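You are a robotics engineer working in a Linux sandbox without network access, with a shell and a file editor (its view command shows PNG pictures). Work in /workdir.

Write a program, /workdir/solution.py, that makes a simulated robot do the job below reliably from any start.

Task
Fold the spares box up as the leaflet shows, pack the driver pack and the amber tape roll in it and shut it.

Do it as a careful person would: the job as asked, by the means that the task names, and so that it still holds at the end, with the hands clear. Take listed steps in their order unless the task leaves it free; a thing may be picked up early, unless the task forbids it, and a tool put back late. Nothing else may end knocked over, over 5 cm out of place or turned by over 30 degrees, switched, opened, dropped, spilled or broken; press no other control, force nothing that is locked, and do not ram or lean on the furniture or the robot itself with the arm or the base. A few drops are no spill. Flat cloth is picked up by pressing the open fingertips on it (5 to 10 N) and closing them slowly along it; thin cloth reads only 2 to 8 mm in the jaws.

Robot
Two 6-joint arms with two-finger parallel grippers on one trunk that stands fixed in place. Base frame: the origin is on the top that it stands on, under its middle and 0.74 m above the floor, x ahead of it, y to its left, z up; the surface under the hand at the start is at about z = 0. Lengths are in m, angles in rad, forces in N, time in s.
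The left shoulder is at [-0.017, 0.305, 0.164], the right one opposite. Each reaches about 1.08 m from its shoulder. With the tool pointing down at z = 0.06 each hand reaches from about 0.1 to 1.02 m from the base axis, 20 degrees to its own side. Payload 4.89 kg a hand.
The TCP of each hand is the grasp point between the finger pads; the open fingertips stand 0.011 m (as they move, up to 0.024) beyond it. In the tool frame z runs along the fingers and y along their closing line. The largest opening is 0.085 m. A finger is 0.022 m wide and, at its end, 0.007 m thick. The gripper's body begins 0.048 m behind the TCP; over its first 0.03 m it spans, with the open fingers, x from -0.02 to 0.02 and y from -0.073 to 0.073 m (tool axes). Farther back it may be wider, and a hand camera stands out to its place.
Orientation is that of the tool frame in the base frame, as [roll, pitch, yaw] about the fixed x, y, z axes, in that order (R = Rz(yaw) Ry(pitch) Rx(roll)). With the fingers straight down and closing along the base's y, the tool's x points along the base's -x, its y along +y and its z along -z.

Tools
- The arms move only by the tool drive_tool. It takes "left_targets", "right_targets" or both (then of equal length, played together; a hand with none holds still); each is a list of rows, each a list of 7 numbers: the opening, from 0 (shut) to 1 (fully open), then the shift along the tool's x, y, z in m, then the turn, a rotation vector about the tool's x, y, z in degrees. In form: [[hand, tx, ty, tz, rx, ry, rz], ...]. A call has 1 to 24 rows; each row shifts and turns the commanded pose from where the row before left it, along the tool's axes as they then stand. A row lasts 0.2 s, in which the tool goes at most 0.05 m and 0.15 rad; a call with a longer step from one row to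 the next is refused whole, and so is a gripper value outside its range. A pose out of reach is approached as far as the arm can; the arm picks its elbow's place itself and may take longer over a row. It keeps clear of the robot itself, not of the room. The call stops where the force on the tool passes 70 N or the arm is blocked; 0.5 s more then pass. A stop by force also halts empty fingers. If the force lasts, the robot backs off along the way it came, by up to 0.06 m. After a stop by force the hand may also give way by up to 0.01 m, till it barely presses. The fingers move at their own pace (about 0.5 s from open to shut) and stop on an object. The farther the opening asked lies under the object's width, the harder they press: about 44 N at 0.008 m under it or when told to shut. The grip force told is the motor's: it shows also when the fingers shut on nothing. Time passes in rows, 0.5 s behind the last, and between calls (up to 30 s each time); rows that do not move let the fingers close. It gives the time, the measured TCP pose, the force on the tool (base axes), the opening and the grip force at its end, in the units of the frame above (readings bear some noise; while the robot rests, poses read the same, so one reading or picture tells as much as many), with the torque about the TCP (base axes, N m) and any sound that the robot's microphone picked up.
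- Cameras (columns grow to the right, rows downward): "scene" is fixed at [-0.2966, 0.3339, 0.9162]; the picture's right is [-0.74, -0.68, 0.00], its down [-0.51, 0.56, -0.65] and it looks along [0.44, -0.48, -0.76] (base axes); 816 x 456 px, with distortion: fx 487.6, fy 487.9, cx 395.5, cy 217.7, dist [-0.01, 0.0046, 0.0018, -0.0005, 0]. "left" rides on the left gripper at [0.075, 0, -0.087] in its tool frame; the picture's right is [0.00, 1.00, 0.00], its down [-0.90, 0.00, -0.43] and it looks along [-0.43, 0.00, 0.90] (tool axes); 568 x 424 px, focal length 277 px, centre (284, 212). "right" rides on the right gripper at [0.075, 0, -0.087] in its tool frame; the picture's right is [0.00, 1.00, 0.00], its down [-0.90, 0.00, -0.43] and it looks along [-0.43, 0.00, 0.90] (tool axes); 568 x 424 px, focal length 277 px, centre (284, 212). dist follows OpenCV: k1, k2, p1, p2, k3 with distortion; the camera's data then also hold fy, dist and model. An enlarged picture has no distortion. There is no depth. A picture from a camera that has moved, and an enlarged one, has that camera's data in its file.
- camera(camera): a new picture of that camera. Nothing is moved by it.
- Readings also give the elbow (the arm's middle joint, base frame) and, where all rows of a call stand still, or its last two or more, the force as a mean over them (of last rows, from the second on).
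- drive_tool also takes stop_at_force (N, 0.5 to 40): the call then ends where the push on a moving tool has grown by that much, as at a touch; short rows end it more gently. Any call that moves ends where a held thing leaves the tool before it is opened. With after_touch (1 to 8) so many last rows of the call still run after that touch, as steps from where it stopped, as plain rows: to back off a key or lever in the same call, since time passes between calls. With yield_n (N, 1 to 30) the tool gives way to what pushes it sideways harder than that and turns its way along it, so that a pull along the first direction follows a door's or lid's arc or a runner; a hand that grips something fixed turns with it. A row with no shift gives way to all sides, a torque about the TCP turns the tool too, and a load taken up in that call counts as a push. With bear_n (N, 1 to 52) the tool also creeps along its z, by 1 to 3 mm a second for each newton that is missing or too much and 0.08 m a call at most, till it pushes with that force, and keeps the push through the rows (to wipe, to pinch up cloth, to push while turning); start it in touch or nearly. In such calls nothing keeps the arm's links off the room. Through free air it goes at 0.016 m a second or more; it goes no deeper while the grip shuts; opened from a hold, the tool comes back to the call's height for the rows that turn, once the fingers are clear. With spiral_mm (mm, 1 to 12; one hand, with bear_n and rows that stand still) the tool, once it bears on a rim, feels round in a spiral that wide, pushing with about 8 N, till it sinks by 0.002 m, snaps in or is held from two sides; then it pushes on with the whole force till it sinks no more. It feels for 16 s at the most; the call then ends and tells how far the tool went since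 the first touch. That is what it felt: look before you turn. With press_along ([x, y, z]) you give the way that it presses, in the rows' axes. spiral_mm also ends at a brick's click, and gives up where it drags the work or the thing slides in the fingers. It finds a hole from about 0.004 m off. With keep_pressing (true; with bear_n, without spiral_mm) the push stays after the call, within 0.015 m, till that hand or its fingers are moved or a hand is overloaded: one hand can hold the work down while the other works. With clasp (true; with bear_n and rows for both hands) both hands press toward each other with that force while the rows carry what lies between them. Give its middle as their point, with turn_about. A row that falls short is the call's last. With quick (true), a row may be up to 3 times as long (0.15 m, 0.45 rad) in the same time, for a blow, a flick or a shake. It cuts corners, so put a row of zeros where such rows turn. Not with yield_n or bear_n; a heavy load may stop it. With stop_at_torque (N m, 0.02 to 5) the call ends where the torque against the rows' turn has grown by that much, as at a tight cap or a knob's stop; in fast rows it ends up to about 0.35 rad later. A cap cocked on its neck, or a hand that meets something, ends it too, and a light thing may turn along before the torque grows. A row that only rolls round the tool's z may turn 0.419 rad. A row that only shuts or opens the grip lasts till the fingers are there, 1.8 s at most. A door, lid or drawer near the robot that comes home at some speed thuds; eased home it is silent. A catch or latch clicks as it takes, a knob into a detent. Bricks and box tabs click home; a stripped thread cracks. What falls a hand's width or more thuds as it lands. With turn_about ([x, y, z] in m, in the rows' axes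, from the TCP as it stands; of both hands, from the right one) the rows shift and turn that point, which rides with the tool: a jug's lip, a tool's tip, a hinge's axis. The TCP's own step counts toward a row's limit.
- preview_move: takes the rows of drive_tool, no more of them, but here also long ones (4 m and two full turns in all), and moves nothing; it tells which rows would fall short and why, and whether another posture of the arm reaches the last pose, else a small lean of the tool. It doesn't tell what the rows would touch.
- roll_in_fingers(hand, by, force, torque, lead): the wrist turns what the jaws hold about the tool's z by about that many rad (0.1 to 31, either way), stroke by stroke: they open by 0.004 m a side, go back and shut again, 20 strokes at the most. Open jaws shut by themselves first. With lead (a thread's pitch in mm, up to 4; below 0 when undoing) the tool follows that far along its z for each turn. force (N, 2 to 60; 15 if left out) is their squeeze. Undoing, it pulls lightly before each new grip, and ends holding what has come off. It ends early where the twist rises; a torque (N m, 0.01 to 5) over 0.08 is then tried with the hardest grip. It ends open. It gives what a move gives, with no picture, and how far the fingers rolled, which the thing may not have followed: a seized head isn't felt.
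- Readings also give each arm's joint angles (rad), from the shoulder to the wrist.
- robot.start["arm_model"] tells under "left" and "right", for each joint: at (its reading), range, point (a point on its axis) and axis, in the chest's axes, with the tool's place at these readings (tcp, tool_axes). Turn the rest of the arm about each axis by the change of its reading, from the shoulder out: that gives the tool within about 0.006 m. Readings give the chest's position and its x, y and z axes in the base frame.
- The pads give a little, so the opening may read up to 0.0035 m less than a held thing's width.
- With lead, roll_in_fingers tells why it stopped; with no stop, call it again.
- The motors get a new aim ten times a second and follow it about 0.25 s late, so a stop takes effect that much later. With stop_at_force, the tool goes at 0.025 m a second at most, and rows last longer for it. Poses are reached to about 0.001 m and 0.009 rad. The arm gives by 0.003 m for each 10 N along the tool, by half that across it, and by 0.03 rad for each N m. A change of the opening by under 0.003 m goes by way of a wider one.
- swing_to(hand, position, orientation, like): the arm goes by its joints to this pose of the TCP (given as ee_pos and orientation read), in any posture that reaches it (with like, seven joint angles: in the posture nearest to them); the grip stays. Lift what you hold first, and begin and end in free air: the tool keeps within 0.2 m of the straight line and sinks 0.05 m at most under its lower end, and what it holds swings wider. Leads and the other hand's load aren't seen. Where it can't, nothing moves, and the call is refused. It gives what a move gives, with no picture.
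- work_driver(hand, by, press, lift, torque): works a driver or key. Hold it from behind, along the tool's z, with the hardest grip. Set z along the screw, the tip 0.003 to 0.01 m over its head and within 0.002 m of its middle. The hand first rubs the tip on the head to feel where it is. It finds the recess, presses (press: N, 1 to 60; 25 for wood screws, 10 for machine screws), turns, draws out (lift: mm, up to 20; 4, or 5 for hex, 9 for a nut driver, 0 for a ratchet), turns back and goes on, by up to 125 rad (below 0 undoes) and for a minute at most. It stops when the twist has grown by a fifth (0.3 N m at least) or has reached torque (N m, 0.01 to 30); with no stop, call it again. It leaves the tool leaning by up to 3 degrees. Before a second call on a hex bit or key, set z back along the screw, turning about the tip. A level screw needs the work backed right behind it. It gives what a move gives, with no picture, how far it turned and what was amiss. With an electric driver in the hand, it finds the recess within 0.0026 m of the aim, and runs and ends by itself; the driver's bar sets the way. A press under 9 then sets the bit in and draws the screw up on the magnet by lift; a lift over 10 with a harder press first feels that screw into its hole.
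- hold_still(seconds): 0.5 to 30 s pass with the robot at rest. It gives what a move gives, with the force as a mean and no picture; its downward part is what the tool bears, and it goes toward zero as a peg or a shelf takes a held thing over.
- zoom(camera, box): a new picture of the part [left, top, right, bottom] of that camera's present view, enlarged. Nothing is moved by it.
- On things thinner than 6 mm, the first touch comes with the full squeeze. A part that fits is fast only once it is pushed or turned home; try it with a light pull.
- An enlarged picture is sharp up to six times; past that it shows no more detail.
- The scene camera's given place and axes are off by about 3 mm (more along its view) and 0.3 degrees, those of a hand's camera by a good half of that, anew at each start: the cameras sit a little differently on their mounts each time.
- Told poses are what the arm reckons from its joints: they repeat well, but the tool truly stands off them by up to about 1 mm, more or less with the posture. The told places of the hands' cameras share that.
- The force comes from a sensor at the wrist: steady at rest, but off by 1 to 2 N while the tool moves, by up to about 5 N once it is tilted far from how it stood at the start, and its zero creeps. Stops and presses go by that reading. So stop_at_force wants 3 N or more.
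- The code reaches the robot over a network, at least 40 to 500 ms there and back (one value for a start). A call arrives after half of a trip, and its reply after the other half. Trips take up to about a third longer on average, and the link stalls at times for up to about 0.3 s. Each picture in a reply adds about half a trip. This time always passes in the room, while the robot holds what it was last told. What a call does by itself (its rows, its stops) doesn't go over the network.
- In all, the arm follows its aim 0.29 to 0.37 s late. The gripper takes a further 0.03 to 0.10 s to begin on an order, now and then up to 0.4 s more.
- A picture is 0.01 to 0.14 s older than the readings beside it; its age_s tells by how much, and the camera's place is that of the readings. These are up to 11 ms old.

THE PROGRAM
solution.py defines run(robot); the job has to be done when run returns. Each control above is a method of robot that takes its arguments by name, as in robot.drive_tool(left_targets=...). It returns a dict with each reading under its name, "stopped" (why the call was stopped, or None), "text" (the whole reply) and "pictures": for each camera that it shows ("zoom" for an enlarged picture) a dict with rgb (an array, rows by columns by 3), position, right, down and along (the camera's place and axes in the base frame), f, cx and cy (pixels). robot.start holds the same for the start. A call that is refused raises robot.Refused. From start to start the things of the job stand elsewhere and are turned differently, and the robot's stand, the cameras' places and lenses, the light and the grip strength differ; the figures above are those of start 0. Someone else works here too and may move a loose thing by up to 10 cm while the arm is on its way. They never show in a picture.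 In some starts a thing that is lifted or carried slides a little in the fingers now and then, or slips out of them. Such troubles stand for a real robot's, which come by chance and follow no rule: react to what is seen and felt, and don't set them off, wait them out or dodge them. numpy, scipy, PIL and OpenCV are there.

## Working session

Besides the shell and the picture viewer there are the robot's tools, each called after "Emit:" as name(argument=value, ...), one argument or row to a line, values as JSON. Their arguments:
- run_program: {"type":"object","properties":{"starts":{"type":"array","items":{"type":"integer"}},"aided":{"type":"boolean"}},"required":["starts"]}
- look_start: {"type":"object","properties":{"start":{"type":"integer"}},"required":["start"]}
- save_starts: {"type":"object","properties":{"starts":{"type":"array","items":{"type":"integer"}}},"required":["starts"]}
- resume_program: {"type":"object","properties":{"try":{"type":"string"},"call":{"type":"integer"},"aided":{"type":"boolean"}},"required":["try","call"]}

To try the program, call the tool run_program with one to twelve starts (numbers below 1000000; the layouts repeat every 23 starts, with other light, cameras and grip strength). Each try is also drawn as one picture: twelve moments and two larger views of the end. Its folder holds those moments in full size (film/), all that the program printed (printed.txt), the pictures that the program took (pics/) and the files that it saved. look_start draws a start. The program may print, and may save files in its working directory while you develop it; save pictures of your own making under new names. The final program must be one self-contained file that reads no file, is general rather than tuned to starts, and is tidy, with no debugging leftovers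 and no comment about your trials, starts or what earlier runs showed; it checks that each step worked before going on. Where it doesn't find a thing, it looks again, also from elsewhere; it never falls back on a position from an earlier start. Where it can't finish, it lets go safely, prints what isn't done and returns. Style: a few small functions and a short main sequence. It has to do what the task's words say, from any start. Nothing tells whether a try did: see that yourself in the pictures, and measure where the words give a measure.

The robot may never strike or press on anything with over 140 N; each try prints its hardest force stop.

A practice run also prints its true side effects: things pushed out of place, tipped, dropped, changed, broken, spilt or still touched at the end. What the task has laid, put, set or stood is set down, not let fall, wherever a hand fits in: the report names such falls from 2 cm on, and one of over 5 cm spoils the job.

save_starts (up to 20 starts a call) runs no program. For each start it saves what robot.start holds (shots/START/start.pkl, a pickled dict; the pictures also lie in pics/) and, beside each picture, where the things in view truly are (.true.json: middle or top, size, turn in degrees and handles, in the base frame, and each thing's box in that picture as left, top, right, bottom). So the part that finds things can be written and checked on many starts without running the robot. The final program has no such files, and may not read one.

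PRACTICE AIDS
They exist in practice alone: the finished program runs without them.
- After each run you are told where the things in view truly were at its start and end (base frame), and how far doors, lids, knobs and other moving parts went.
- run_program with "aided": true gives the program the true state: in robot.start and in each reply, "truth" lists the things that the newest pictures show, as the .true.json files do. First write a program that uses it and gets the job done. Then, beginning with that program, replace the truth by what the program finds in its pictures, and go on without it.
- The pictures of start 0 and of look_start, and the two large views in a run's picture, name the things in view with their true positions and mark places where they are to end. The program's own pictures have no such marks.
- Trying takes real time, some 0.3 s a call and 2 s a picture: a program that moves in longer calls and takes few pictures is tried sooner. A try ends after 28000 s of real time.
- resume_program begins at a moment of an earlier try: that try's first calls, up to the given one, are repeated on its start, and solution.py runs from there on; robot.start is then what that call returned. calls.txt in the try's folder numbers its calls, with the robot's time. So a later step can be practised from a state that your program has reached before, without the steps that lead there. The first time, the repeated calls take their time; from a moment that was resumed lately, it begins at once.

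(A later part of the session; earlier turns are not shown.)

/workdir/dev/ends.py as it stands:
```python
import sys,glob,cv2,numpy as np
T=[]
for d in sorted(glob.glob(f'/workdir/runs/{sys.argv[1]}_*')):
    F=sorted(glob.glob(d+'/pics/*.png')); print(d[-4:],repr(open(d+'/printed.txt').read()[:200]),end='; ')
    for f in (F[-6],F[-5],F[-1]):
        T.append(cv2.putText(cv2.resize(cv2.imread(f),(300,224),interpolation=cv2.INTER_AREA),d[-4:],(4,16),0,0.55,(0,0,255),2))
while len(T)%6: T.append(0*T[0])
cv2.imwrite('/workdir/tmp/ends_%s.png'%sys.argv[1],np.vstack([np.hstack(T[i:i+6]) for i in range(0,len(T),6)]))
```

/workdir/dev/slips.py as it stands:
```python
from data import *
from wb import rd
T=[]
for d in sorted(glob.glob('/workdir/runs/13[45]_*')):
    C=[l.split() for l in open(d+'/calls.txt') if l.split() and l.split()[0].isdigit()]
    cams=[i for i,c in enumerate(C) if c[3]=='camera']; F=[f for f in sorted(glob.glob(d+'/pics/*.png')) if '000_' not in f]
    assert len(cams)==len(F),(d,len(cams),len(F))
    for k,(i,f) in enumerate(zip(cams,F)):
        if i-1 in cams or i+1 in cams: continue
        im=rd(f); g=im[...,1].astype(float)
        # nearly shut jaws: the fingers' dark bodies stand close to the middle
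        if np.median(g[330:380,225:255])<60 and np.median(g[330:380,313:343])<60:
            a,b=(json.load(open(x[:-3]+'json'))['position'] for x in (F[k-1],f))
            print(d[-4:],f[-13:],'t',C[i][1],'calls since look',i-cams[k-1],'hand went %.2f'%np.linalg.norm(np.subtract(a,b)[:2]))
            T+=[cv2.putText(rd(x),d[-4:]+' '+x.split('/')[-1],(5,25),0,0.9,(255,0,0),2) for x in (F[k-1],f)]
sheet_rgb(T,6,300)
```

View /workdir/tmp/ends_138.png

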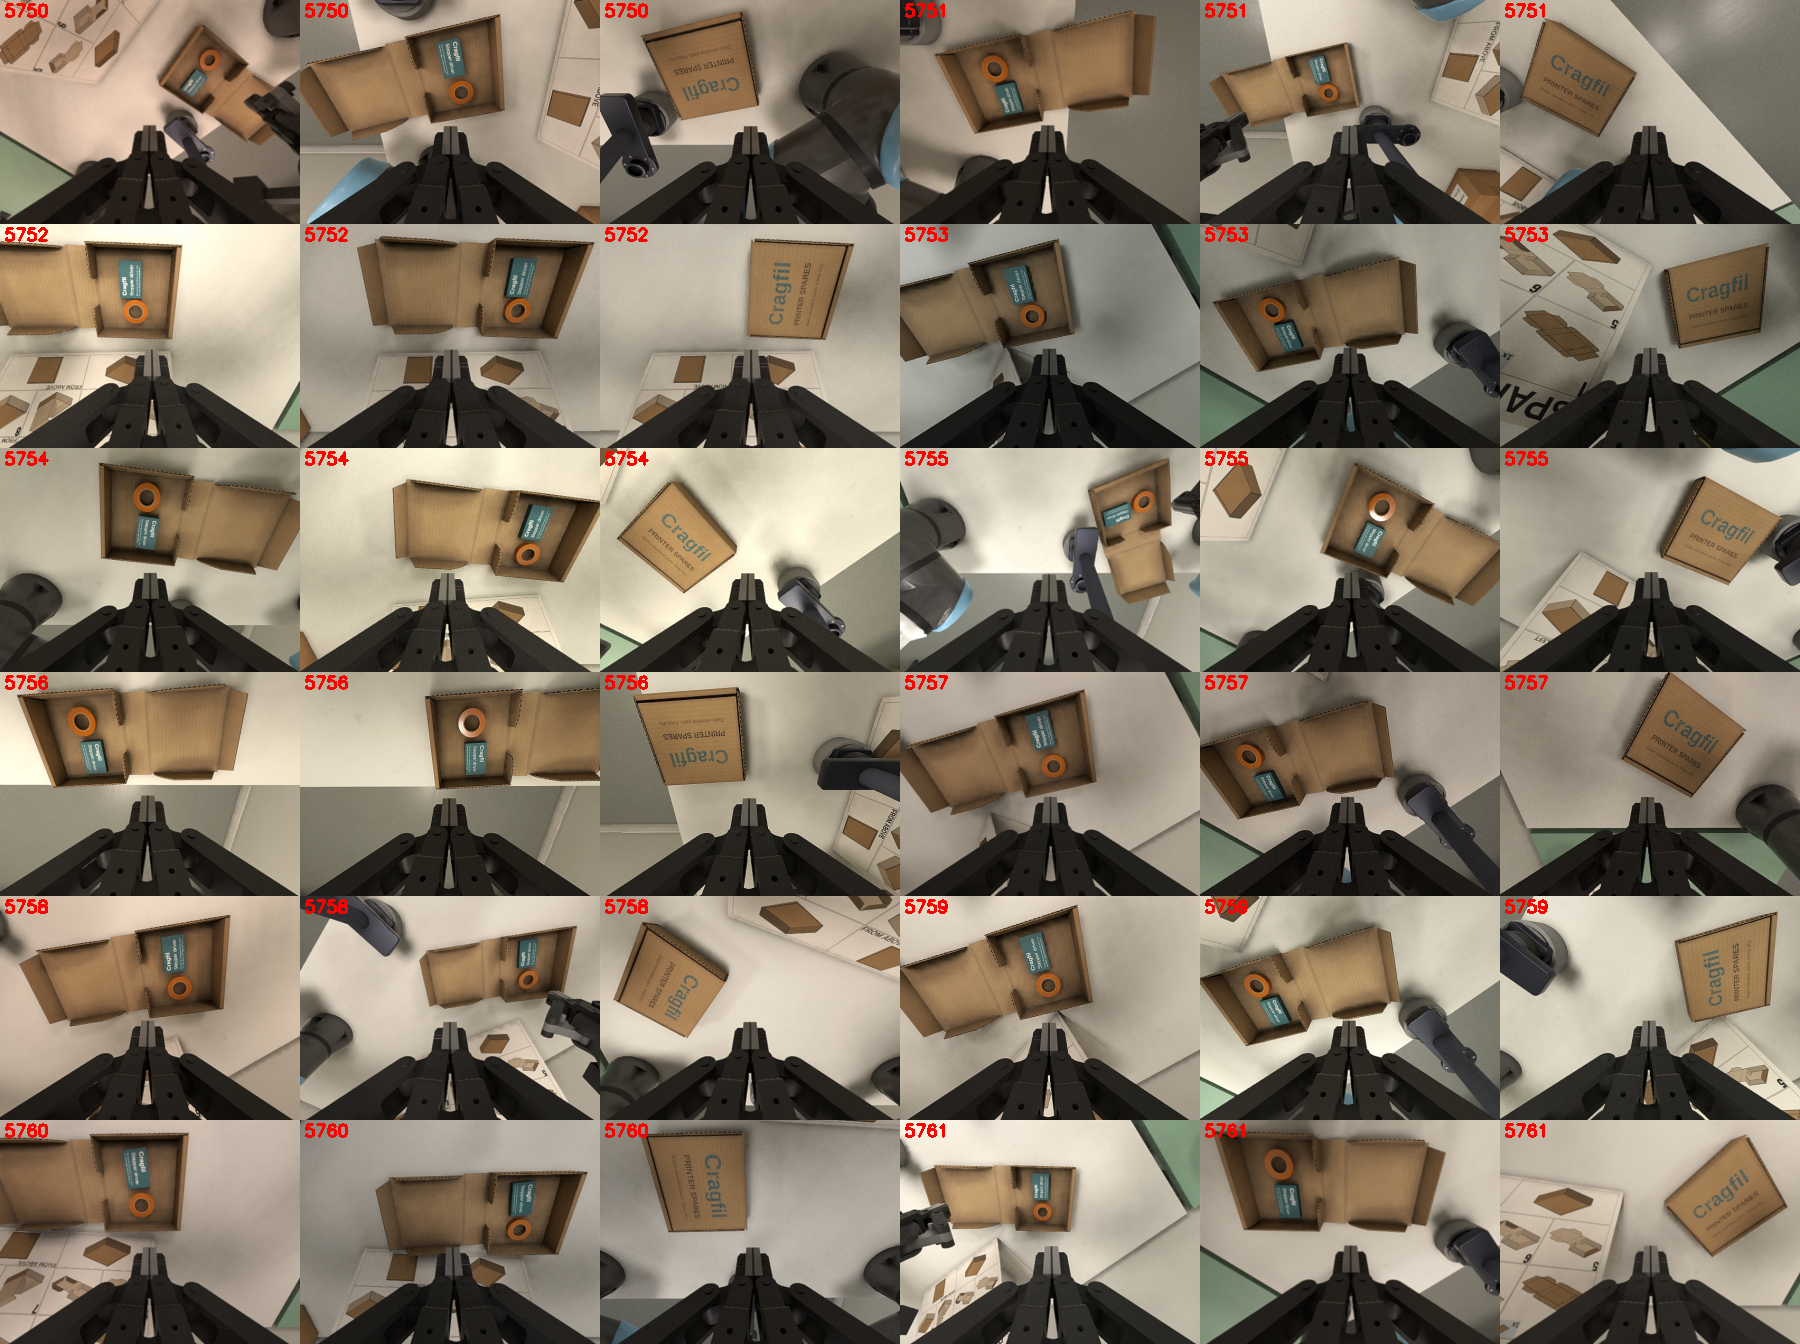

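View /workdir/runs/138_start5757/film.png

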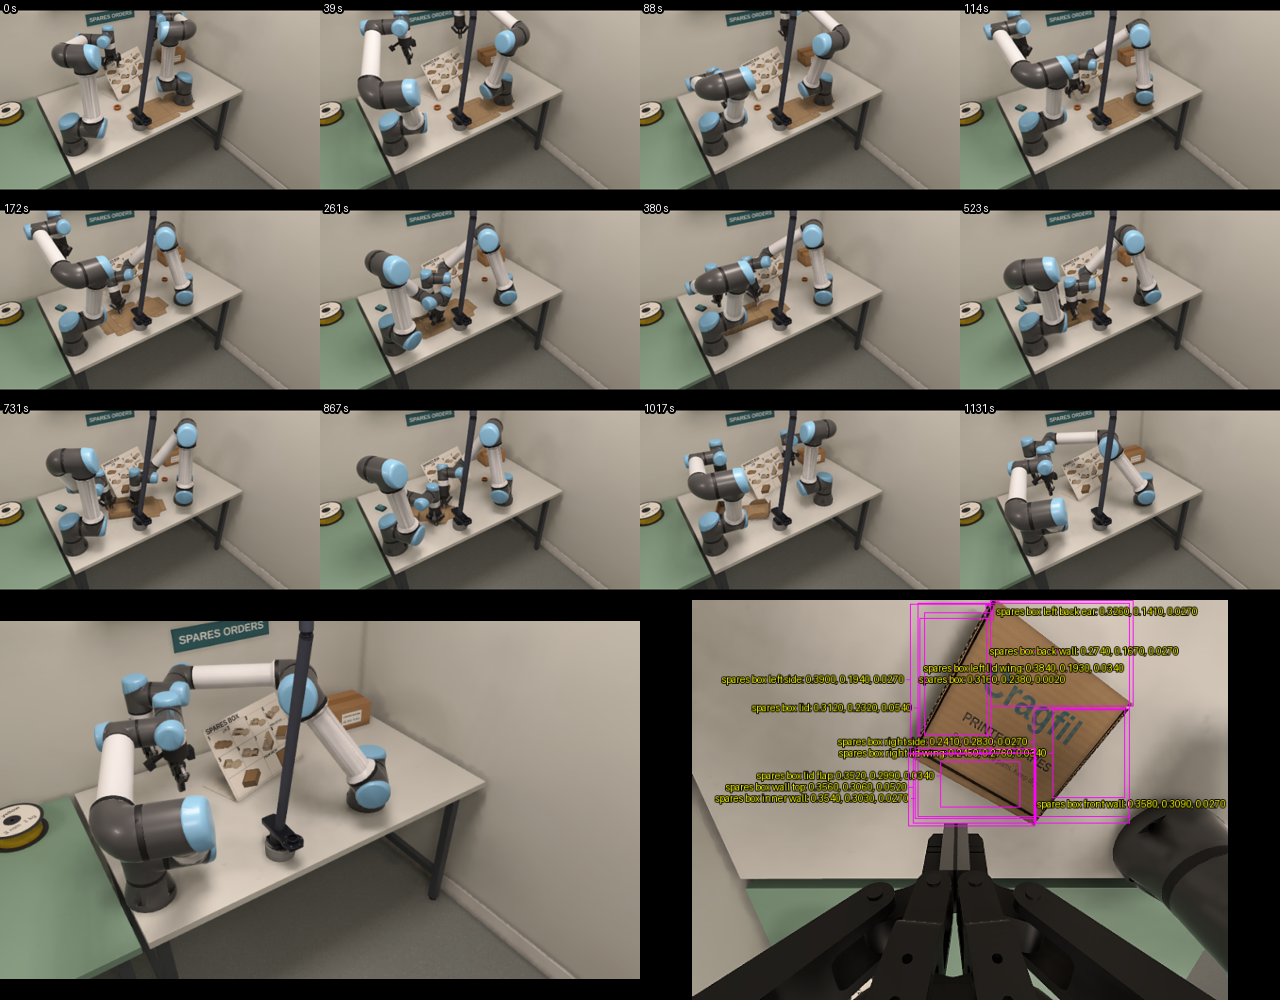

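Emit:
run_program(
  starts=[5762,5763,5764,5765,5766,5767,5768,5769,5770,5771,5772],
)

```text
start 5762: the program ran to its end; ended at 1084 s after 495 calls; force stops 0; side effects: none; picture: runs/139_start5762/film.png
truly, at the start (base frame, m): spares box middle [0.082, 0.158, 0.002], turned -179.0 degrees; driver pack middle [0.211, 0.404, 0.009], turned 177.0 degrees; spares box inside top [0.082, 0.157, 0.003], turned -179.0 degrees; amber tape roll middle [0.285, 0.263, 0.008], turned -175.0 degrees; box leaflet middle [0.49, 0.103, 0.133], turned -109.0 degrees; spares box left back ear middle [0.196, 0.054, 0.002], turned to 0.0 degrees (shut 90.0, open 0.0); spares box left lid wing middle [0.188, -0.052, 0.002], turned to 0.0 degrees (shut 90.0, open 0.0); spares box left side middle [0.194, 0.161, 0.002], turned to 0.0 degrees (shut 90.0, open 0.0)
truly, at the end (base frame, m): spares box middle [0.312, 0.23, 0.002], turned 152.0 degrees; spares box inside top [0.311, 0.228, 0.003], turned 152.0 degrees; spares box wall top middle [0.349, 0.299, 0.053], turned to 89.6 degrees (shut 90.0, open 0.0); spares box lid middle [0.309, 0.224, 0.052], turned to 92.5 degrees (shut 90.0, open 0.0); spares box right lid wing middle [0.239, 0.265, 0.033], turned to 93.1 degrees (shut 90.0, open 0.0); spares box lid flap middle [0.345, 0.292, 0.031], turned to 87.1 degrees (shut 90.0, open 0.0); spares box inner wall middle [0.347, 0.296, 0.027], turned to 89.6 degrees (shut 90.0, open 0.0); spares box front wall middle [0.351, 0.302, 0.027], turned to 89.4 degrees (shut 90.0, open 0.0); spares box right side middle [0.236, 0.271, 0.027], turned to 89.3 degrees (shut 90.0, open 0.0); spares box left lid wing middle [0.382, 0.188, 0.033],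 turned to 90.5 degrees (shut 90.0, open 0.0); spares box left side middle [0.388, 0.189, 0.027], turned to 89.3 degrees (shut 90.0, open 0.0); spares box back wall middle [0.273, 0.157, 0.027], turned to 87.5 degrees (shut 90.0, open 0.0); box leaflet middle [0.49, 0.103, 0.133], turned -109.0 degrees
truly, parts that move: spares box left back ear turns from 90 (shut) to 0 (open) degrees: 0 at the start, -19.7 to 149.6 on the way, 89.4 at the end; spares box left lid wing turns from 90 (shut) to 0 (open) degrees: 0 at the start, 0 to 161 on the way, 90.5 at the end; spares box left side turns from 90 (shut) to 0 (open) degrees: 0 at the start, 0 to 143.2 on the way, 89.3 at the end; spares box front wall turns from 90 (shut) to 0 (open) degrees: -0 at the start, -0.1 to 90.5 on the way, 89.4 at the end; spares box back wall turns from 90 (shut) to 0 (open) degrees: -0 at the start, -0.2 to 87.5 on the way, 87.5 at the end; spares box right side turns from 90 (shut) to 0 (open) degrees: 0 at the start, 0 to 140.4 on the way, 89.3 at the end; spares box wall top turns from 90 (shut) to 0 (open) degrees: -0 at the start, -0 to 91.4 on the way, 89.6 at the end; spares box right front ear turns from 90 (shut) to 0 (open) degrees: -0 at the start, -12 to 139.7 on the way, 89.6 at the end

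start 5763: the program ran to its end; ended at 1099 s after 504 calls; force stops 2, the hardest at 78 N; side effects: none; picture: runs/139_start5763/film.png
truly, at the start (base frame, m): spares box middle [0.034, -0.165, 0.002], turned 176.0 degrees; driver pack middle [0.269, 0.199, 0.009], turned -49.0 degrees; spares box inside top [0.034, -0.167, 0.003], turned 176.0 degrees; amber tape roll middle [0.297, -0.029, 0.008], turned 121.0 degrees; box leaflet middle [0.497, -0.135, 0.133], turned -79.0 degrees; spares box left front ear middle [0.154, -0.066, 0.002], turned to -0.0 degrees (shut 90.0, open 0.0); motor carton middle [0.63, -0.74, 0.06], turned -94.0 degrees; spares box left side middle [0.146, -0.174, 0.002], turned to 0.0 degrees (shut 90.0, open 0.0); spares box left back ear middle [0.137, -0.28, 0.002], turned to 0.0 degrees (shut 90.0, open 0.0)
truly, at the end (base frame, m): spares box middle [0.334, 0.261, 0.002], turned 151.0 degrees; spares box wall top middle [0.372, 0.33, 0.053], turned to 90.6 degrees (shut 90.0, open 0.0); spares box lid middle [0.331, 0.255, 0.053], turned to 92.3 degrees (shut 90.0, open 0.0); spares box lid flap middle [0.368, 0.323, 0.032], turned to 87.4 degrees (shut 90.0, open 0.0); spares box inner wall middle [0.37, 0.326, 0.027], turned to 88.6 degrees (shut 90.0, open 0.0); spares box front wall middle [0.373, 0.333, 0.027], turned to 89.4 degrees (shut 90.0, open 0.0); spares box left lid wing middle [0.404, 0.218, 0.033], turned to 90.2 degrees (shut 90.0, open 0.0); spares box back wall middle [0.294, 0.188, 0.027], turned to 87.5 degrees (shut 90.0, open 0.0); spares box left side middle [0.41, 0.219, 0.027], turned to 89.4 degrees (shut 90.0, open 0.0); spares box right lid wing middle [0.262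, 0.296, 0.033], turned to 94.3 degrees (shut 90.0, open 0.0); spares box right side middle [0.258, 0.303, 0.027], turned to 89.4 degrees (shut 90.0, open 0.0); box leaflet middle [0.497, -0.135, 0.133], turned -79.0 degrees
truly, parts that move: spares box left front ear turns from 90 (shut) to 0 (open) degrees: -0 at the start, -13.8 to 142.4 on the way, 89.6 at the end; spares box left side turns from 90 (shut) to 0 (open) degrees: 0 at the start, 0 to 141.2 on the way, 89.4 at the end; spares box left back ear turns from 90 (shut) to 0 (open) degrees: 0 at the start, -13.7 to 151.2 on the way, 89.5 at the end; spares box back wall turns from 90 (shut) to 0 (open) degrees: -0 at the start, -0.4 to 90.5 on the way, 87.5 at the end; spares box left lid wing turns from 90 (shut) to 0 (open) degrees: 0 at the start, 0 to 159.3 on the way, 90.2 at the end; spares box lid turns from 90 (shut) to 0 (open) degrees: 0 at the start, -2.7 to 92.3 on the way, 92.3 at the end; spares box front wall turns from 90 (shut) to 0 (open) degrees: -0 at the start, -0.1 to 90.5 on the way, 89.4 at the end; spares box wall top turns from 90 (shut) to 0 (open) degrees: -0 at the start, -0 to 96.9 on the way, 90.6 at the end

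start 5764: the program ran to its end; ended at 1042 s after 469 calls; force stops 1, the hardest at 70 N; side effects: none; picture: runs/139_start5764/film.png
truly, at the start (base frame, m): spares box middle [0.078, 0.233, 0.002], turned 158.0 degrees; driver pack middle [0.307, 0.521, 0.009], turned -8.0 degrees; amber tape roll middle [0.162, 0.622, 0.008], turned 63.0 degrees; box leaflet middle [0.492, 0.183, 0.133], turned -99.0 degrees; spares box left side middle [0.182, 0.191, 0.002], turned to -0.0 degrees (shut 90.0, open 0.0); spares box left back ear middle [0.142, 0.092, 0.002], turned to 0.0 degrees (shut 90.0, open 0.0)
truly, at the end (base frame, m): spares box middle [0.254, -0.028, 0.002], turned -169.0 degrees; spares box right lid wing middle [0.175, -0.047, 0.034], turned to 92.9 degrees (shut 90.0, open 0.0); spares box right side middle [0.169, -0.045, 0.027], turned to 89.6 degrees (shut 90.0, open 0.0); spares box lid middle [0.255, -0.035, 0.054], turned to 91.8 degrees (shut 90.0, open 0.0); spares box left lid wing middle [0.335, -0.016, 0.034], turned to 90.3 degrees (shut 90.0, open 0.0); spares box left side middle [0.339, -0.011, 0.027], turned to 89.6 degrees (shut 90.0, open 0.0); box leaflet middle [0.492, 0.183, 0.133], turned -99.0 degrees; spares box wall top middle [0.239, 0.049, 0.053], turned to 90.9 degrees (shut 90.0, open 0.0); spares box right back ear middle [0.212, -0.116, 0.027], turned to 89.4 degrees (shut 90.0, open 0.0); spares box lid flap middle [0.24, 0.041, 0.033], turned to 87.8 degrees (shut 90.0, open 0.0); spares box inner wall middle [0.24, 0.045, 0.027], turned to 88.3 degrees (shut 90.0, open 0.0); spares box front wall middle [0.238, 0.052, 0.027], turned to 89.4 degrees (shut 90.0, open 0.0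); spares box back wall middle [0.27, -0.109, 0.027], turned to 87.5 degrees (shut 90.0, open 0.0)
truly, parts that move: spares box left side turns from 90 (shut) to 0 (open) degrees: -0 at the start, -0 to 142.9 on the way, 89.6 at the end; spares box left back ear turns from 90 (shut) to 0 (open) degrees: 0 at the start, -19 to 149.6 on the way, 89.4 at the end; spares box back wall turns from 90 (shut) to 0 (open) degrees: -0 at the start, -0.1 to 90.5 on the way, 87.5 at the end; spares box lid turns from 90 (shut) to 0 (open) degrees: -0 at the start, -2.7 to 91.8 on the way, 91.8 at the end; spares box right back ear turns from 90 (shut) to 0 (open) degrees: 0 at the start, -15 to 147.6 on the way, 89.4 at the end; spares box right side turns from 90 (shut) to 0 (open) degrees: -0 at the start, -0 to 141.8 on the way, 89.6 at the end; spares box left lid wing turns from 90 (shut) to 0 (open) degrees: 0 at the start, 0 to 159.5 on the way, 90.3 at the end; spares box front wall turns from 90 (shut) to 0 (open) degrees: -0 at the start, -0.1 to 90.5 on the way, 89.4 at the end

start 5765: the program ran to its end; ended at 966 s after 424 calls; force stops 0; side effects: none; picture: runs/139_start5765/film.png
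truly, at the start (base frame, m): spares box middle [0.191, -0.008, 0.002], turned -166.0 degrees; driver pack middle [0.25, 0.268, 0.009], turned 99.0 degrees; spares box inside top [0.191, -0.01, 0.003], turned -166.0 degrees; amber tape roll middle [0.052, 0.276, 0.008], turned -41.0 degrees; spares box left side middle [0.3, 0.019, 0.002], turned to 0.0 degrees (shut 90.0, open 0.0); box leaflet middle [0.508, -0.186, 0.133], turned -108.0 degrees; spares box left back ear middle [0.326, -0.085, 0.002], turned to 0.0 degrees (shut 90.0, open 0.0); spares box left front ear middle [0.273, 0.123, 0.002], turned to -0.0 degrees (shut 90.0, open 0.0); spares box back wall middle [0.217, -0.112, 0.002], turned to -0.0 degrees (shut 90.0, open 0.0); spares box left lid wing middle [0.341, -0.19, 0.002], turned to 0.0 degrees (shut 90.0, open 0.0); spares box front wall middle [0.165, 0.096, 0.002], turned to -0.0 degrees (shut 90.0, open 0.0); spares box wall top middle [0.158, 0.124, 0.002], turned to -0.0 degrees (shut 90.0, open 0.0); spares box inner wall middle [0.151, 0.151, 0.002], turned to -0.0 degrees (shut 90.0, open 0.0); spares box lid middle [0.242, -0.211, 0.002], turned to 0.0 degrees (shut 90.0, open 0.0); spares box right side middle [0.082, -0.036, 0.002], turned to 0.0 degrees (shut 90.0, open 0.0)
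truly, at the end (base frame, m): spares box middle [0.379, 0.148, 0.002], turned 130.0 degrees; spares box inside top [0.378, 0.147, 0.003], turned 130.0 degrees; spares box lid middle [0.374, 0.144, 0.053], turned to 92.1 degrees (shut 90.0, open 0.0); spares box wall top middle [0.439, 0.199, 0.052], turned to 91.5 degrees (shut 90.0, open 0.0); spares box left lid wing middle [0.428, 0.084, 0.033], turned to 94.7 degrees (shut 90.0, open 0.0); spares box right lid wing middle [0.323, 0.209, 0.033], turned to 89.7 degrees (shut 90.0, open 0.0); spares box left side middle [0.435, 0.082, 0.027], turned to 89.5 degrees (shut 90.0, open 0.0); spares box lid flap middle [0.433, 0.194, 0.032], turned to 87.5 degrees (shut 90.0, open 0.0); spares box right side middle [0.323, 0.215, 0.027], turned to 89.5 degrees (shut 90.0, open 0.0); spares box inner wall middle [0.436, 0.197, 0.027], turned to 87.7 degrees (shut 90.0, open 0.0); spares box front wall middle [0.442, 0.201, 0.027], turned to 89.4 degrees (shut 90.0, open 0.0); spares box back wall middle [0.316, 0.095, 0.027], turned to 87.5 degrees (shut 90.0, open 0.0); box leaflet middle [0.508, -0.186, 0.133], turned -108.0 degrees
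truly, parts that move: spares box left side turns from 90 (shut) to 0 (open) degrees: 0 at the start, 0 to 143.3 on the way, 89.5 at the end; spares box left back ear turns from 90 (shut) to 0 (open) degrees: 0 at the start, -20 to 150.6 on the way, 89.4 at the end; spares box left front ear turns from 90 (shut) to 0 (open) degrees: -0 at the start, -20.1 to 142.8 on the way, 89.6 at the end; spares box back wall turns from 90 (shut) to 0 (open) degrees: -0 at the start, -0.5 to 90.5 on the way, 87.5 at the end; spares box left lid wing turns from 90 (shut) to 0 (open) degrees: 0 at the start, 0 to 158.4 on the way, 94.7 at the end; spares box front wall turns from 90 (shut) to 0 (open) degrees: -0 at the start, -0.7 to 90.5 on the way, 89.4 at the end; spares box wall top turns from 90 (shut) to 0 (open) degrees: -0 at the start, -0 to 97.1 on the way, 91.5 at the end; spares box inner wall turns from 90 (shut) to 0 (open) degrees: -0 at the start, -0 to 108.6 on the way, 87.7 at the end

start 5766: the program ran to its end; ended at 992 s after 437 calls; force stops 0; side effects: none; picture: runs/139_start5766/film.png
truly, at the start (base frame, m): spares box middle [0.175, -0.055, 0.002], turned -178.0 degrees; driver pack middle [0.136, 0.26, 0.009], turned 115.0 degrees; amber tape roll middle [0.245, 0.208, 0.008], turned 70.0 degrees; box leaflet middle [0.527, -0.122, 0.133], turned -91.0 degrees; spares box left side middle [0.287, -0.052, 0.002], turned to 0.0 degrees (shut 90.0, open 0.0); spares box left back ear middle [0.29, -0.159, 0.002], turned to 0.0 degrees (shut 90.0, open 0.0)
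truly, at the end (base frame, m): spares box middle [0.335, 0.221, 0.002], turned 148.0 degrees; spares box left lid wing middle [0.401, 0.176, 0.034], turned to 95.2 degrees (shut 90.0, open 0.0); spares box right lid wing middle [0.263, 0.261, 0.034], turned to 89.7 degrees (shut 90.0, open 0.0); spares box left side middle [0.408, 0.176, 0.027], turned to 89.6 degrees (shut 90.0, open 0.0); spares box right side middle [0.261, 0.267, 0.027], turned to 89.6 degrees (shut 90.0, open 0.0); spares box lid middle [0.331, 0.215, 0.053], turned to 91.8 degrees (shut 90.0, open 0.0); spares box left back ear middle [0.343, 0.124, 0.027], turned to 89.4 degrees (shut 90.0, open 0.0); spares box back wall middle [0.291, 0.151, 0.027], turned to 87.5 degrees (shut 90.0, open 0.0); spares box wall top middle [0.376, 0.288, 0.052], turned to 92.4 degrees (shut 90.0, open 0.0); spares box lid flap middle [0.371, 0.281, 0.033], turned to 87.7 degrees (shut 90.0, open 0.0); spares box inner wall middle [0.374, 0.285, 0.027], turned to 86.8 degrees (shut 90.0, open 0.0); spares box front wall middle [0.378, 0.291, 0.027], turned to 89.4 degrees (shut 90.0, open 0.0); box leaflet middle [0.527, -0.122, 0.133], turned -91.0 degrees
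truly, parts that move: spares box left side turns from 90 (shut) to 0 (open) degrees: 0 at the start, 0 to 142.2 on the way, 89.6 at the end; spares box left back ear turns from 90 (shut) to 0 (open) degrees: 0 at the start, -17 to 150.5 on the way, 89.4 at the end; spares box back wall turns from 90 (shut) to 0 (open) degrees: -0 at the start, -0.4 to 90.5 on the way, 87.5 at the end; spares box lid turns from 90 (shut) to 0 (open) degrees: 0 at the start, -2.7 to 91.8 on the way, 91.8 at the end; spares box left lid wing turns from 90 (shut) to 0 (open) degrees: 0 at the start, 0 to 159.2 on the way, 95.2 at the end; spares box right back ear turns from 90 (shut) to 0 (open) degrees: 0 at the start, -13.4 to 150.9 on the way, 89.8 at the end; spares box right lid wing turns from 90 (shut) to 0 (open) degrees: 0 at the start, 0 to 158.3 on the way, 89.7 at the end; spares box right side turns from 90 (shut) to 0 (open) degrees: 0 at the start, 0 to 141.1 on the way, 89.6 at the end

start 5767: the program ran to its end; ended at 1031 s after 436 calls; force stops 0; side effects: none; picture: runs/139_start5767/film.png
truly, at the start (base frame, m): spares box middle [0.126, -0.174, 0.002], turned 169.0 degrees; driver pack middle [0.086, 0.183, 0.009], turned -161.0 degrees; spares box inside top [0.126, -0.176, 0.003], turned 169.0 degrees; amber tape roll middle [0.259, 0.094, 0.008], turned 9.0 degrees; box leaflet middle [0.521, -0.107, 0.133], turned -104.0 degrees; motor carton middle [0.63, -0.74, 0.06], turned -94.0 degrees; spares box left front ear middle [0.257, -0.089, 0.002], turned to -0.0 degrees (shut 90.0, open 0.0)
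truly, at the end (base frame, m): spares box middle [0.295, 0.11, 0.002], turned 175.0 degrees; spares box lid middle [0.295, 0.103, 0.053], turned to 91.9 degrees (shut 90.0, open 0.0); spares box left lid wing middle [0.377, 0.1, 0.034], turned to 90.2 degrees (shut 90.0, open 0.0); spares box wall top middle [0.302, 0.189, 0.052], turned to 92.8 degrees (shut 90.0, open 0.0); spares box left side middle [0.382, 0.103, 0.027], turned to 89.7 degrees (shut 90.0, open 0.0); spares box left front ear middle [0.359, 0.184, 0.027], turned to 89.6 degrees (shut 90.0, open 0.0); spares box lid flap middle [0.301, 0.18, 0.033], turned to 87.7 degrees (shut 90.0, open 0.0); spares box inner wall middle [0.302, 0.185, 0.027], turned to 86.4 degrees (shut 90.0, open 0.0); spares box front wall middle [0.302, 0.192, 0.027], turned to 89.5 degrees (shut 90.0, open 0.0); spares box right lid wing middle [0.215, 0.114, 0.034], turned to 93.2 degrees (shut 90.0, open 0.0); spares box right side middle [0.209, 0.118, 0.027], turned to 89.6 degrees (shut 90.0, open 0.0); spares box back wall middle [0.289, 0.028, 0.027], turned to 87.5 degrees (shut 90.0, open 0.0); box leaflet middle [0.521, -0.107, 0.133], turned -104.0 degrees
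truly, parts that move: spares box left front ear turns from 90 (shut) to 0 (open) degrees: -0 at the start, -18.1 to 141.7 on the way, 89.6 at the end; spares box left side turns from 90 (shut) to 0 (open) degrees: 0 at the start, 0 to 142.6 on the way, 89.7 at the end; spares box right side turns from 90 (shut) to 0 (open) degrees: 0 at the start, 0 to 141 on the way, 89.6 at the end; spares box front wall turns from 90 (shut) to 0 (open) degrees: -0 at the start, -0.4 to 90.5 on the way, 89.5 at the end; spares box right front ear turns from 90 (shut) to 0 (open) degrees: -0 at the start, -13.3 to 142.2 on the way, 89.6 at the end; spares box back wall turns from 90 (shut) to 0 (open) degrees: -0 at the start, -0.4 to 90.5 on the way, 87.5 at the end; spares box right back ear turns from 90 (shut) to 0 (open) degrees: 0 at the start, -13.3 to 150.6 on the way, 89.4 at the end; spares box wall top turns from 90 (shut) to 0 (open) degrees: -0 at the start, -0 to 97.7 on the way, 92.8 at the end

start 5768: the program ran to its end; ended at 1002 s after 458 calls; force stops 0; side effects: none; picture: runs/139_start5768/film.png
truly, at the start (base frame, m): spares box middle [0.161, -0.044, 0.002], turned 173.0 degrees; spares box inside top [0.161, -0.045, 0.003], turned 173.0 degrees; box leaflet middle [0.532, -0.064, 0.133], turned -70.0 degrees; clogged hot end middle [0.38, 1.07, 0.06], turned -90.0 degrees; spares box left front ear middle [0.285, 0.05, 0.002], turned to -0.0 degrees (shut 90.0, open 0.0); spares box left side middle [0.273, -0.057, 0.002], turned to 0.0 degrees (shut 90.0, open 0.0); new hot end middle [0.38, 1.11, 0.06], turned -90.0 degrees; spares box left back ear middle [0.26, -0.163, 0.002], turned to 0.0 degrees (shut 90.0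, open 0.0); spares box front wall middle [0.174, 0.063, 0.002], turned to -0.0 degrees (shut 90.0, open 0.0); spares box wall top middle [0.177, 0.092, 0.002], turned to -0.0 degrees (shut 90.0, open 0.0); motor unit middle [0.26, 1.13, 0.025], turned -90.0 degrees; spares box inner wall middle [0.181, 0.12, 0.002], turned to -0.0 degrees (shut 90.0, open 0.0)
truly, at the end (base frame, m): spares box middle [0.26, -0.191, 0.002], turned -131.0 degrees; spares box lid middle [0.265, -0.195, 0.054], turned to 91.7 degrees (shut 90.0, open 0.0); spares box wall top middle [0.2, -0.139, 0.053], turned to 89.4 degrees (shut 90.0, open 0.0); spares box right lid wing middle [0.209, -0.255, 0.034], turned to 90.1 degrees (shut 90.0, open 0.0); spares box right side middle [0.203, -0.257, 0.027], turned to 89.2 degrees (shut 90.0, open 0.0); spares box lid flap middle [0.207, -0.145, 0.034], turned to 87.9 degrees (shut 90.0, open 0.0); spares box left lid wing middle [0.315, -0.132, 0.034], turned to 94.2 degrees (shut 90.0, open 0.0); spares box inner wall middle [0.203, -0.142, 0.027], turned to 89.8 degrees (shut 90.0, open 0.0); spares box front wall middle [0.198, -0.137, 0.027], turned to 89.4 degrees (shut 90.0, open 0.0); spares box left side middle [0.317, -0.125, 0.027], turned to 89.2 degrees (shut 90.0, open 0.0); spares box back wall middle [0.323, -0.244, 0.027], turned to 87.5 degrees (shut 90.0, open 0.0); box leaflet middle [0.532, -0.064, 0.133], turned -70.0 degrees
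truly, parts that move: spares box left front ear turns from 90 (shut) to 0 (open) degrees: -0 at the start, -19.4 to 139.7 on the way, 89.6 at the end; spares box left side turns from 90 (shut) to 0 (open) degrees: 0 at the start, 0 to 143.1 on the way, 89.2 at the end; spares box left back ear turns from 90 (shut) to 0 (open) degrees: 0 at the start, -19.4 to 151.5 on the way, 89.4 at the end; spares box front wall turns from 90 (shut) to 0 (open) degrees: -0 at the start, -0.1 to 90.5 on the way, 89.4 at the end; spares box wall top turns from 90 (shut) to 0 (open) degrees: -0 at the start, -0 to 97 on the way, 89.4 at the end; spares box inner wall turns from 90 (shut) to 0 (open) degrees: -0 at the start, -0 to 107.4 on the way, 89.8 at the end; spares box back wall turns from 90 (shut) to 0 (open) degrees: -0 at the start, -0.2 to 90.5 on the way, 87.5 at the end; spares box lid turns from 90 (shut) to 0 (open) degrees: 0 at the start, -2.8 to 91.7 on the way, 91.7 at the end

start 5769: the program ran to its end; ended at 962 s after 434 calls; force stops 0; side effects: none; picture: runs/139_start5769/film.png
truly, at the start (base frame, m): spares box middle [0.193, -0.157, 0.002], turned 157.0 degrees; driver pack middle [0.386, 0.22, 0.009], turned 67.0 degrees; spares box inside top [0.192, -0.158, 0.003], turned 157.0 degrees; amber tape roll middle [0.071, 0.214, 0.008], turned -169.0 degrees; box leaflet middle [0.495, -0.212, 0.133], turned -85.0 degrees; spares box left front ear middle [0.338, -0.102, 0.002], turned to -0.0 degrees (shut 90.0, open 0.0); spares box left side middle [0.296, -0.201, 0.002], turned to 0.0 degrees (shut 90.0, open 0.0); spares box wall top middle [0.246, -0.031, 0.002], turned to -0.0 degrees (shut 90.0, open 0.0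); spares box inner wall middle [0.257, -0.005, 0.002], turned to -0.0 degrees (shut 90.0, open 0.0); spares box front wall middle [0.235, -0.058, 0.002], turned to -0.0 degrees (shut 90.0, open 0.0); spares box left back ear middle [0.254, -0.299, 0.002], turned to 0.0 degrees (shut 90.0, open 0.0); spares box back wall middle [0.151, -0.255, 0.002], turned to -0.0 degrees (shut 90.0, open 0.0); spares box right front ear middle [0.132, -0.014, 0.002], turned to -0.0 degrees (shut 90.0, open 0.0)
truly, at the end (base frame, m): spares box inside top [0.323, 0.077, 0.003], turned 134.0 degrees; spares box lid middle [0.319, 0.073, 0.053], turned to 92.1 degrees (shut 90.0, open 0.0); spares box right lid wing middle [0.265, 0.134, 0.033], turned to 93.8 degrees (shut 90.0, open 0.0); spares box left lid wing middle [0.378, 0.017, 0.033], turned to 91.0 degrees (shut 90.0, open 0.0); spares box right side middle [0.264, 0.141, 0.027], turned to 89.3 degrees (shut 90.0, open 0.0); spares box left side middle [0.384, 0.015, 0.027], turned to 89.3 degrees (shut 90.0, open 0.0); spares box back wall middle [0.264, 0.021, 0.027], turned to 87.5 degrees (shut 90.0, open 0.0); spares box wall top middle [0.381, 0.132, 0.053], turned to 90.6 degrees (shut 90.0, open 0.0); spares box lid flap middle [0.375, 0.127, 0.033], turned to 87.6 degrees (shut 90.0, open 0.0); spares box inner wall middle [0.378, 0.13, 0.027], turned to 88.6 degrees (shut 90.0, open 0.0); spares box front wall middle [0.383, 0.135, 0.027], turned to 89.4 degrees (shut 90.0, open 0.0); box leaflet middle [0.495, -0.212, 0.133], turned -85.0 degrees
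truly, parts that move: spares box left front ear turns from 90 (shut) to 0 (open) degrees: -0 at the start, -14.4 to 138.2 on the way, 89.6 at the end; spares box left side turns from 90 (shut) to 0 (open) degrees: 0 at the start, 0 to 141.5 on the way, 89.3 at the end; spares box wall top turns from 90 (shut) to 0 (open) degrees: -0 at the start, -0 to 97.1 on the way, 90.6 at the end; spares box inner wall turns from 90 (shut) to 0 (open) degrees: -0 at the start, -0 to 109.2 on the way, 88.6 at the end; spares box front wall turns from 90 (shut) to 0 (open) degrees: -0 at the start, -0.1 to 90.5 on the way, 89.4 at the end; spares box left back ear turns from 90 (shut) to 0 (open) degrees: 0 at the start, -14.4 to 151.1 on the way, 89.5 at the end; spares box back wall turns from 90 (shut) to 0 (open) degrees: -0 at the start, -0.2 to 90.5 on the way, 87.5 at the end; spares box right front ear turns from 90 (shut) to 0 (open) degrees: -0 at the start, -11.2 to 140.3 on the way, 89.6 at the end

start 5770: the program ran to its end; ended at 975 s after 435 calls; force stops 0; side effects: none; picture: runs/139_start5770/film.png
truly, at the start (base frame, m): spares box middle [0.174, -0.143, 0.002], turned 162.0 degrees; driver pack middle [0.218, 0.156, 0.009], turned 11.0 degrees; spares box inside top [0.174, -0.145, 0.003], turned 162.0 degrees; box leaflet middle [0.513, -0.03, 0.133], turned -99.0 degrees; motor carton middle [0.68, -0.69, 0.06], turned -94.0 degrees; spares box left front ear middle [0.314, -0.076, 0.002], turned to -0.0 degrees (shut 90.0, open 0.0)
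truly, at the end (base frame, m): spares box middle [0.283, 0.105, 0.002], turned 178.0 degrees; spares box lid middle [0.283, 0.098, 0.053], turned to 92.0 degrees (shut 90.0, open 0.0); box leaflet middle [0.513, -0.03, 0.133], turned -99.0 degrees; spares box wall top middle [0.286, 0.184, 0.052], turned to 92.7 degrees (shut 90.0, open 0.0); spares box right lid wing middle [0.201, 0.104, 0.034], turned to 89.7 degrees (shut 90.0, open 0.0); spares box right side middle [0.197, 0.108, 0.027], turned to 89.6 degrees (shut 90.0, open 0.0); spares box back wall middle [0.281, 0.023, 0.027], turned to 87.5 degrees (shut 90.0, open 0.0); spares box lid flap middle [0.286, 0.176, 0.033], turned to 87.6 degrees (shut 90.0, open 0.0); spares box left lid wing middle [0.364, 0.099, 0.034], turned to 94.3 degrees (shut 90.0, open 0.0); spares box inner wall middle [0.286, 0.18, 0.027], turned to 86.5 degrees (shut 90.0, open 0.0); spares box front wall middle [0.286, 0.187, 0.027], turned to 89.5 degrees (shut 90.0, open 0.0); spares box left side middle [0.37, 0.102, 0.027], turned to 89.7 degrees (shut 90.0, open 0.0)
truly, parts that move: spares box left front ear turns from 90 (shut) to 0 (open) degrees: -0 at the start, -20.4 to 138.7 on the way, 89.6 at the end; spares box left side turns from 90 (shut) to 0 (open) degrees: 0 at the start, 0 to 143.4 on the way, 89.7 at the end; spares box back wall turns from 90 (shut) to 0 (open) degrees: -0 at the start, -0.4 to 90.5 on the way, 87.5 at the end; spares box front wall turns from 90 (shut) to 0 (open) degrees: -0 at the start, -0.1 to 90.5 on the way, 89.5 at the end; spares box left back ear turns from 90 (shut) to 0 (open) degrees: 0 at the start, -20.3 to 150.4 on the way, 89.4 at the end; spares box right side turns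 from 90 (shut) to 0 (open) degrees: 0 at the start, 0 to 139.6 on the way, 89.6 at the end; spares box wall top turns from 90 (shut) to 0 (open) degrees: -0 at the start, -0 to 97.2 on the way, 92.7 at the end; spares box right back ear turns from 90 (shut) to 0 (open) degrees: 0 at the start, -10.4 to 149 on the way, 89.4 at the end

start 5771: the program ran to its end; ended at 1117 s after 485 calls; force stops 0; side effects: none; picture: runs/139_start5771/film.png
truly, at the start (base frame, m): spares box middle [0.062, -0.172, 0.002], turned -157.0 degrees; driver pack middle [0.234, 0.242, 0.009], turned 103.0 degrees; spares box inside top [0.063, -0.174, 0.003], turned -157.0 degrees; amber tape roll middle [0.125, 0.118, 0.008], turned 71.0 degrees; motor carton middle [0.63, -0.74, 0.06], turned -94.0 degrees; box leaflet middle [0.438, -0.122, 0.133], turned -97.0 degrees
truly, at the end (base frame, m): spares box inside top [0.322, 0.275, 0.003], turned 147.0 degrees; spares box lid middle [0.319, 0.271, 0.053], turned to 92.0 degrees (shut 90.0, open 0.0); spares box right lid wing middle [0.253, 0.318, 0.034], turned to 91.8 degrees (shut 90.0, open 0.0); spares box right side middle [0.25, 0.324, 0.027], turned to 89.8 degrees (shut 90.0, open 0.0); spares box left lid wing middle [0.39, 0.229, 0.034], turned to 90.4 degrees (shut 90.0, open 0.0); spares box wall top middle [0.366, 0.343, 0.052], turned to 93.9 degrees (shut 90.0, open 0.0); spares box left side middle [0.396, 0.23, 0.027], turned to 89.8 degrees (shut 90.0, open 0.0); spares box lid flap middle [0.361, 0.336, 0.033], turned to 87.6 degrees (shut 90.0, open 0.0); spares box back wall middle [0.278, 0.207, 0.027], turned to 87.5 degrees (shut 90.0, open 0.0); spares box inner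 wall middle [0.364, 0.34, 0.027], turned to 85.3 degrees (shut 90.0, open 0.0); spares box front wall middle [0.368, 0.346, 0.027], turned to 89.5 degrees (shut 90.0, open 0.0); box leaflet middle [0.438, -0.122, 0.133], turned -97.0 degrees
truly, parts that move: spares box left back ear turns from 90 (shut) to 0 (open) degrees: 0 at the start, -19.9 to 151.2 on the way, 89.7 at the end; spares box back wall turns from 90 (shut) to 0 (open) degrees: -0 at the start, -0.6 to 90.5 on the way, 87.5 at the end; spares box left side turns from 90 (shut) to 0 (open) degrees: 0 at the start, 0 to 143.3 on the way, 89.8 at the end; spares box lid turns from 90 (shut) to 0 (open) degrees: 0 at the start, -2.6 to 92 on the way, 92 at the end; spares box left lid wing turns from 90 (shut) to 0 (open) degrees: 0 at the start, 0 to 160.5 on the way, 90.4 at the end; spares box right back ear turns from 90 (shut) to 0 (open) degrees: 0 at the start, -20.2 to 152.7 on the way, 89.6 at the end; spares box right side turns from 90 (shut) to 0 (open) degrees: 0 at the start, 0 to 143.4 on the way, 89.8 at the end; spares box front wall turns from 90 (shut) to 0 (open) degrees: -0 at the start, -0.2 to 90.5 on the way, 89.5 at the end

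start 5772: the program ran to its end; ended at 1057 s after 436 calls; force stops 0; side effects: none; picture: runs/139_start5772/film.png
truly, at the start (base frame, m): spares box middle [0.231, -0.123, 0.002], turned -173.0 degrees; driver pack middle [0.227, 0.229, 0.009], turned -6.0 degrees; spares box inside top [0.231, -0.125, 0.003], turned -173.0 degrees; box leaflet middle [0.576, -0.098, 0.133], turned -91.0 degrees; spares box left lid wing middle [0.359, -0.321, 0.002], turned to 0.0 degrees (shut 90.0, open 0.0); spares box left back ear middle [0.356, -0.215, 0.002], turned to 0.0 degrees (shut 90.0, open 0.0); spares box left side middle [0.342, -0.109, 0.002], turned to 0.0 degrees (shut 90.0, open 0.0); spares box lid middle [0.257, -0.331, 0.002], turned to 0.0 degrees (shut 90.0, open 0.0); spares box back wall middle [0.245, -0.229, 0.002], turned to -0.0 degrees (shut 90.0, open 0.0); spares box lid flap middle [0.27, -0.427, 0.002], turned to 0.0 degrees (shut 90.0, open 0.0)
truly, at the end (base frame, m): spares box middle [0.368, 0.148, 0.002], turned 138.0 degrees; spares box inside top [0.367, 0.147, 0.003], turned 138.0 degrees; spares box lid middle [0.364, 0.143, 0.053], turned to 92.0 degrees (shut 90.0, open 0.0); spares box wall top middle [0.421, 0.206, 0.053], turned to 91.0 degrees (shut 90.0, open 0.0); spares box left lid wing middle [0.425, 0.092, 0.034], turned to 96.6 degrees (shut 90.0, open 0.0); spares box right lid wing middle [0.305, 0.201, 0.033], turned to 90.0 degrees (shut 90.0, open 0.0); spares box left side middle [0.433, 0.09, 0.027], turned to 89.4 degrees (shut 90.0, open 0.0); spares box right side middle [0.304, 0.206, 0.027], turned to 89.4 degrees (shut 90.0, open 0.0); spares box lid flap middle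 [0.416, 0.2, 0.033], turned to 87.6 degrees (shut 90.0, open 0.0); spares box inner wall middle [0.419, 0.204, 0.027], turned to 88.2 degrees (shut 90.0, open 0.0); spares box front wall middle [0.423, 0.209, 0.027], turned to 89.4 degrees (shut 90.0, open 0.0); spares box back wall middle [0.313, 0.087, 0.027], turned to 87.5 degrees (shut 90.0, open 0.0); box leaflet middle [0.576, -0.098, 0.133], turned -91.0 degrees
truly, parts that move: spares box left lid wing turns from 90 (shut) to 0 (open) degrees: 0 at the start, 0 to 161.5 on the way, 96.6 at the end; spares box left back ear turns from 90 (shut) to 0 (open) degrees: 0 at the start, -14.8 to 152.3 on the way, 89.4 at the end; spares box left side turns from 90 (shut) to 0 (open) degrees: 0 at the start, 0 to 141.7 on the way, 89.4 at the end; spares box lid turns from 90 (shut) to 0 (open) degrees: 0 at the start, -2.7 to 92 on the way, 92 at the end; spares box back wall turns from 90 (shut) to 0 (open) degrees: -0 at the start, -0.2 to 90.5 on the way, 87.5 at the end; spares box lid flap turns from 90 (shut) to 0 (open) degrees: 0 at the start, 0 to 128.5 on the way, 87.6 at the end; spares box right lid wing turns from 90 (shut) to 0 (open) degrees: 0 at the start, -0.1 to 155.8 on the way, 90 at the end; spares box right back ear turns from 90 (shut) to 0 (open) degrees: 0 at the start, -14.7 to 150.5 on the way, 89.6 at the end
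```

```bash
cd /workdir && python dev/ends.py 139; echo; sed -i 's/13\[45\]/13[89]/' dev/slips.py && (cd dev && python slips.py); md5sum solution.py old/solution_v3.py runs/139_start5772/solution.py
```

```text
5762 ''; 5763 ''; 5764 ''; 5765 ''; 5766 ''; 5767 ''; 5768 ''; 5769 ''; 5770 ''; 5771 ''; 5772 ''; 
5751 052_right.png t 87.2 calls since look 5 hand went 0.46
5754 /281_left.png t 573.1 calls since look 8 hand went 0.00
5755 /517_left.png t 1021.9 calls since look 5 hand went 0.37
5756 441_right.png t 837.4 calls since look 10 hand went 0.44
5757 527_right.png t 1046.1 calls since look 11 hand went 0.67
5763 504_right.png t 994.5 calls since look 11 hand went 0.70
011f628c119050d765903d29c72b2f5b  solution.py
011f628c119050d765903d29c72b2f5b  old/solution_v3.py
011f628c119050d765903d29c72b2f5b  runs/139_start5772/solution.py
```

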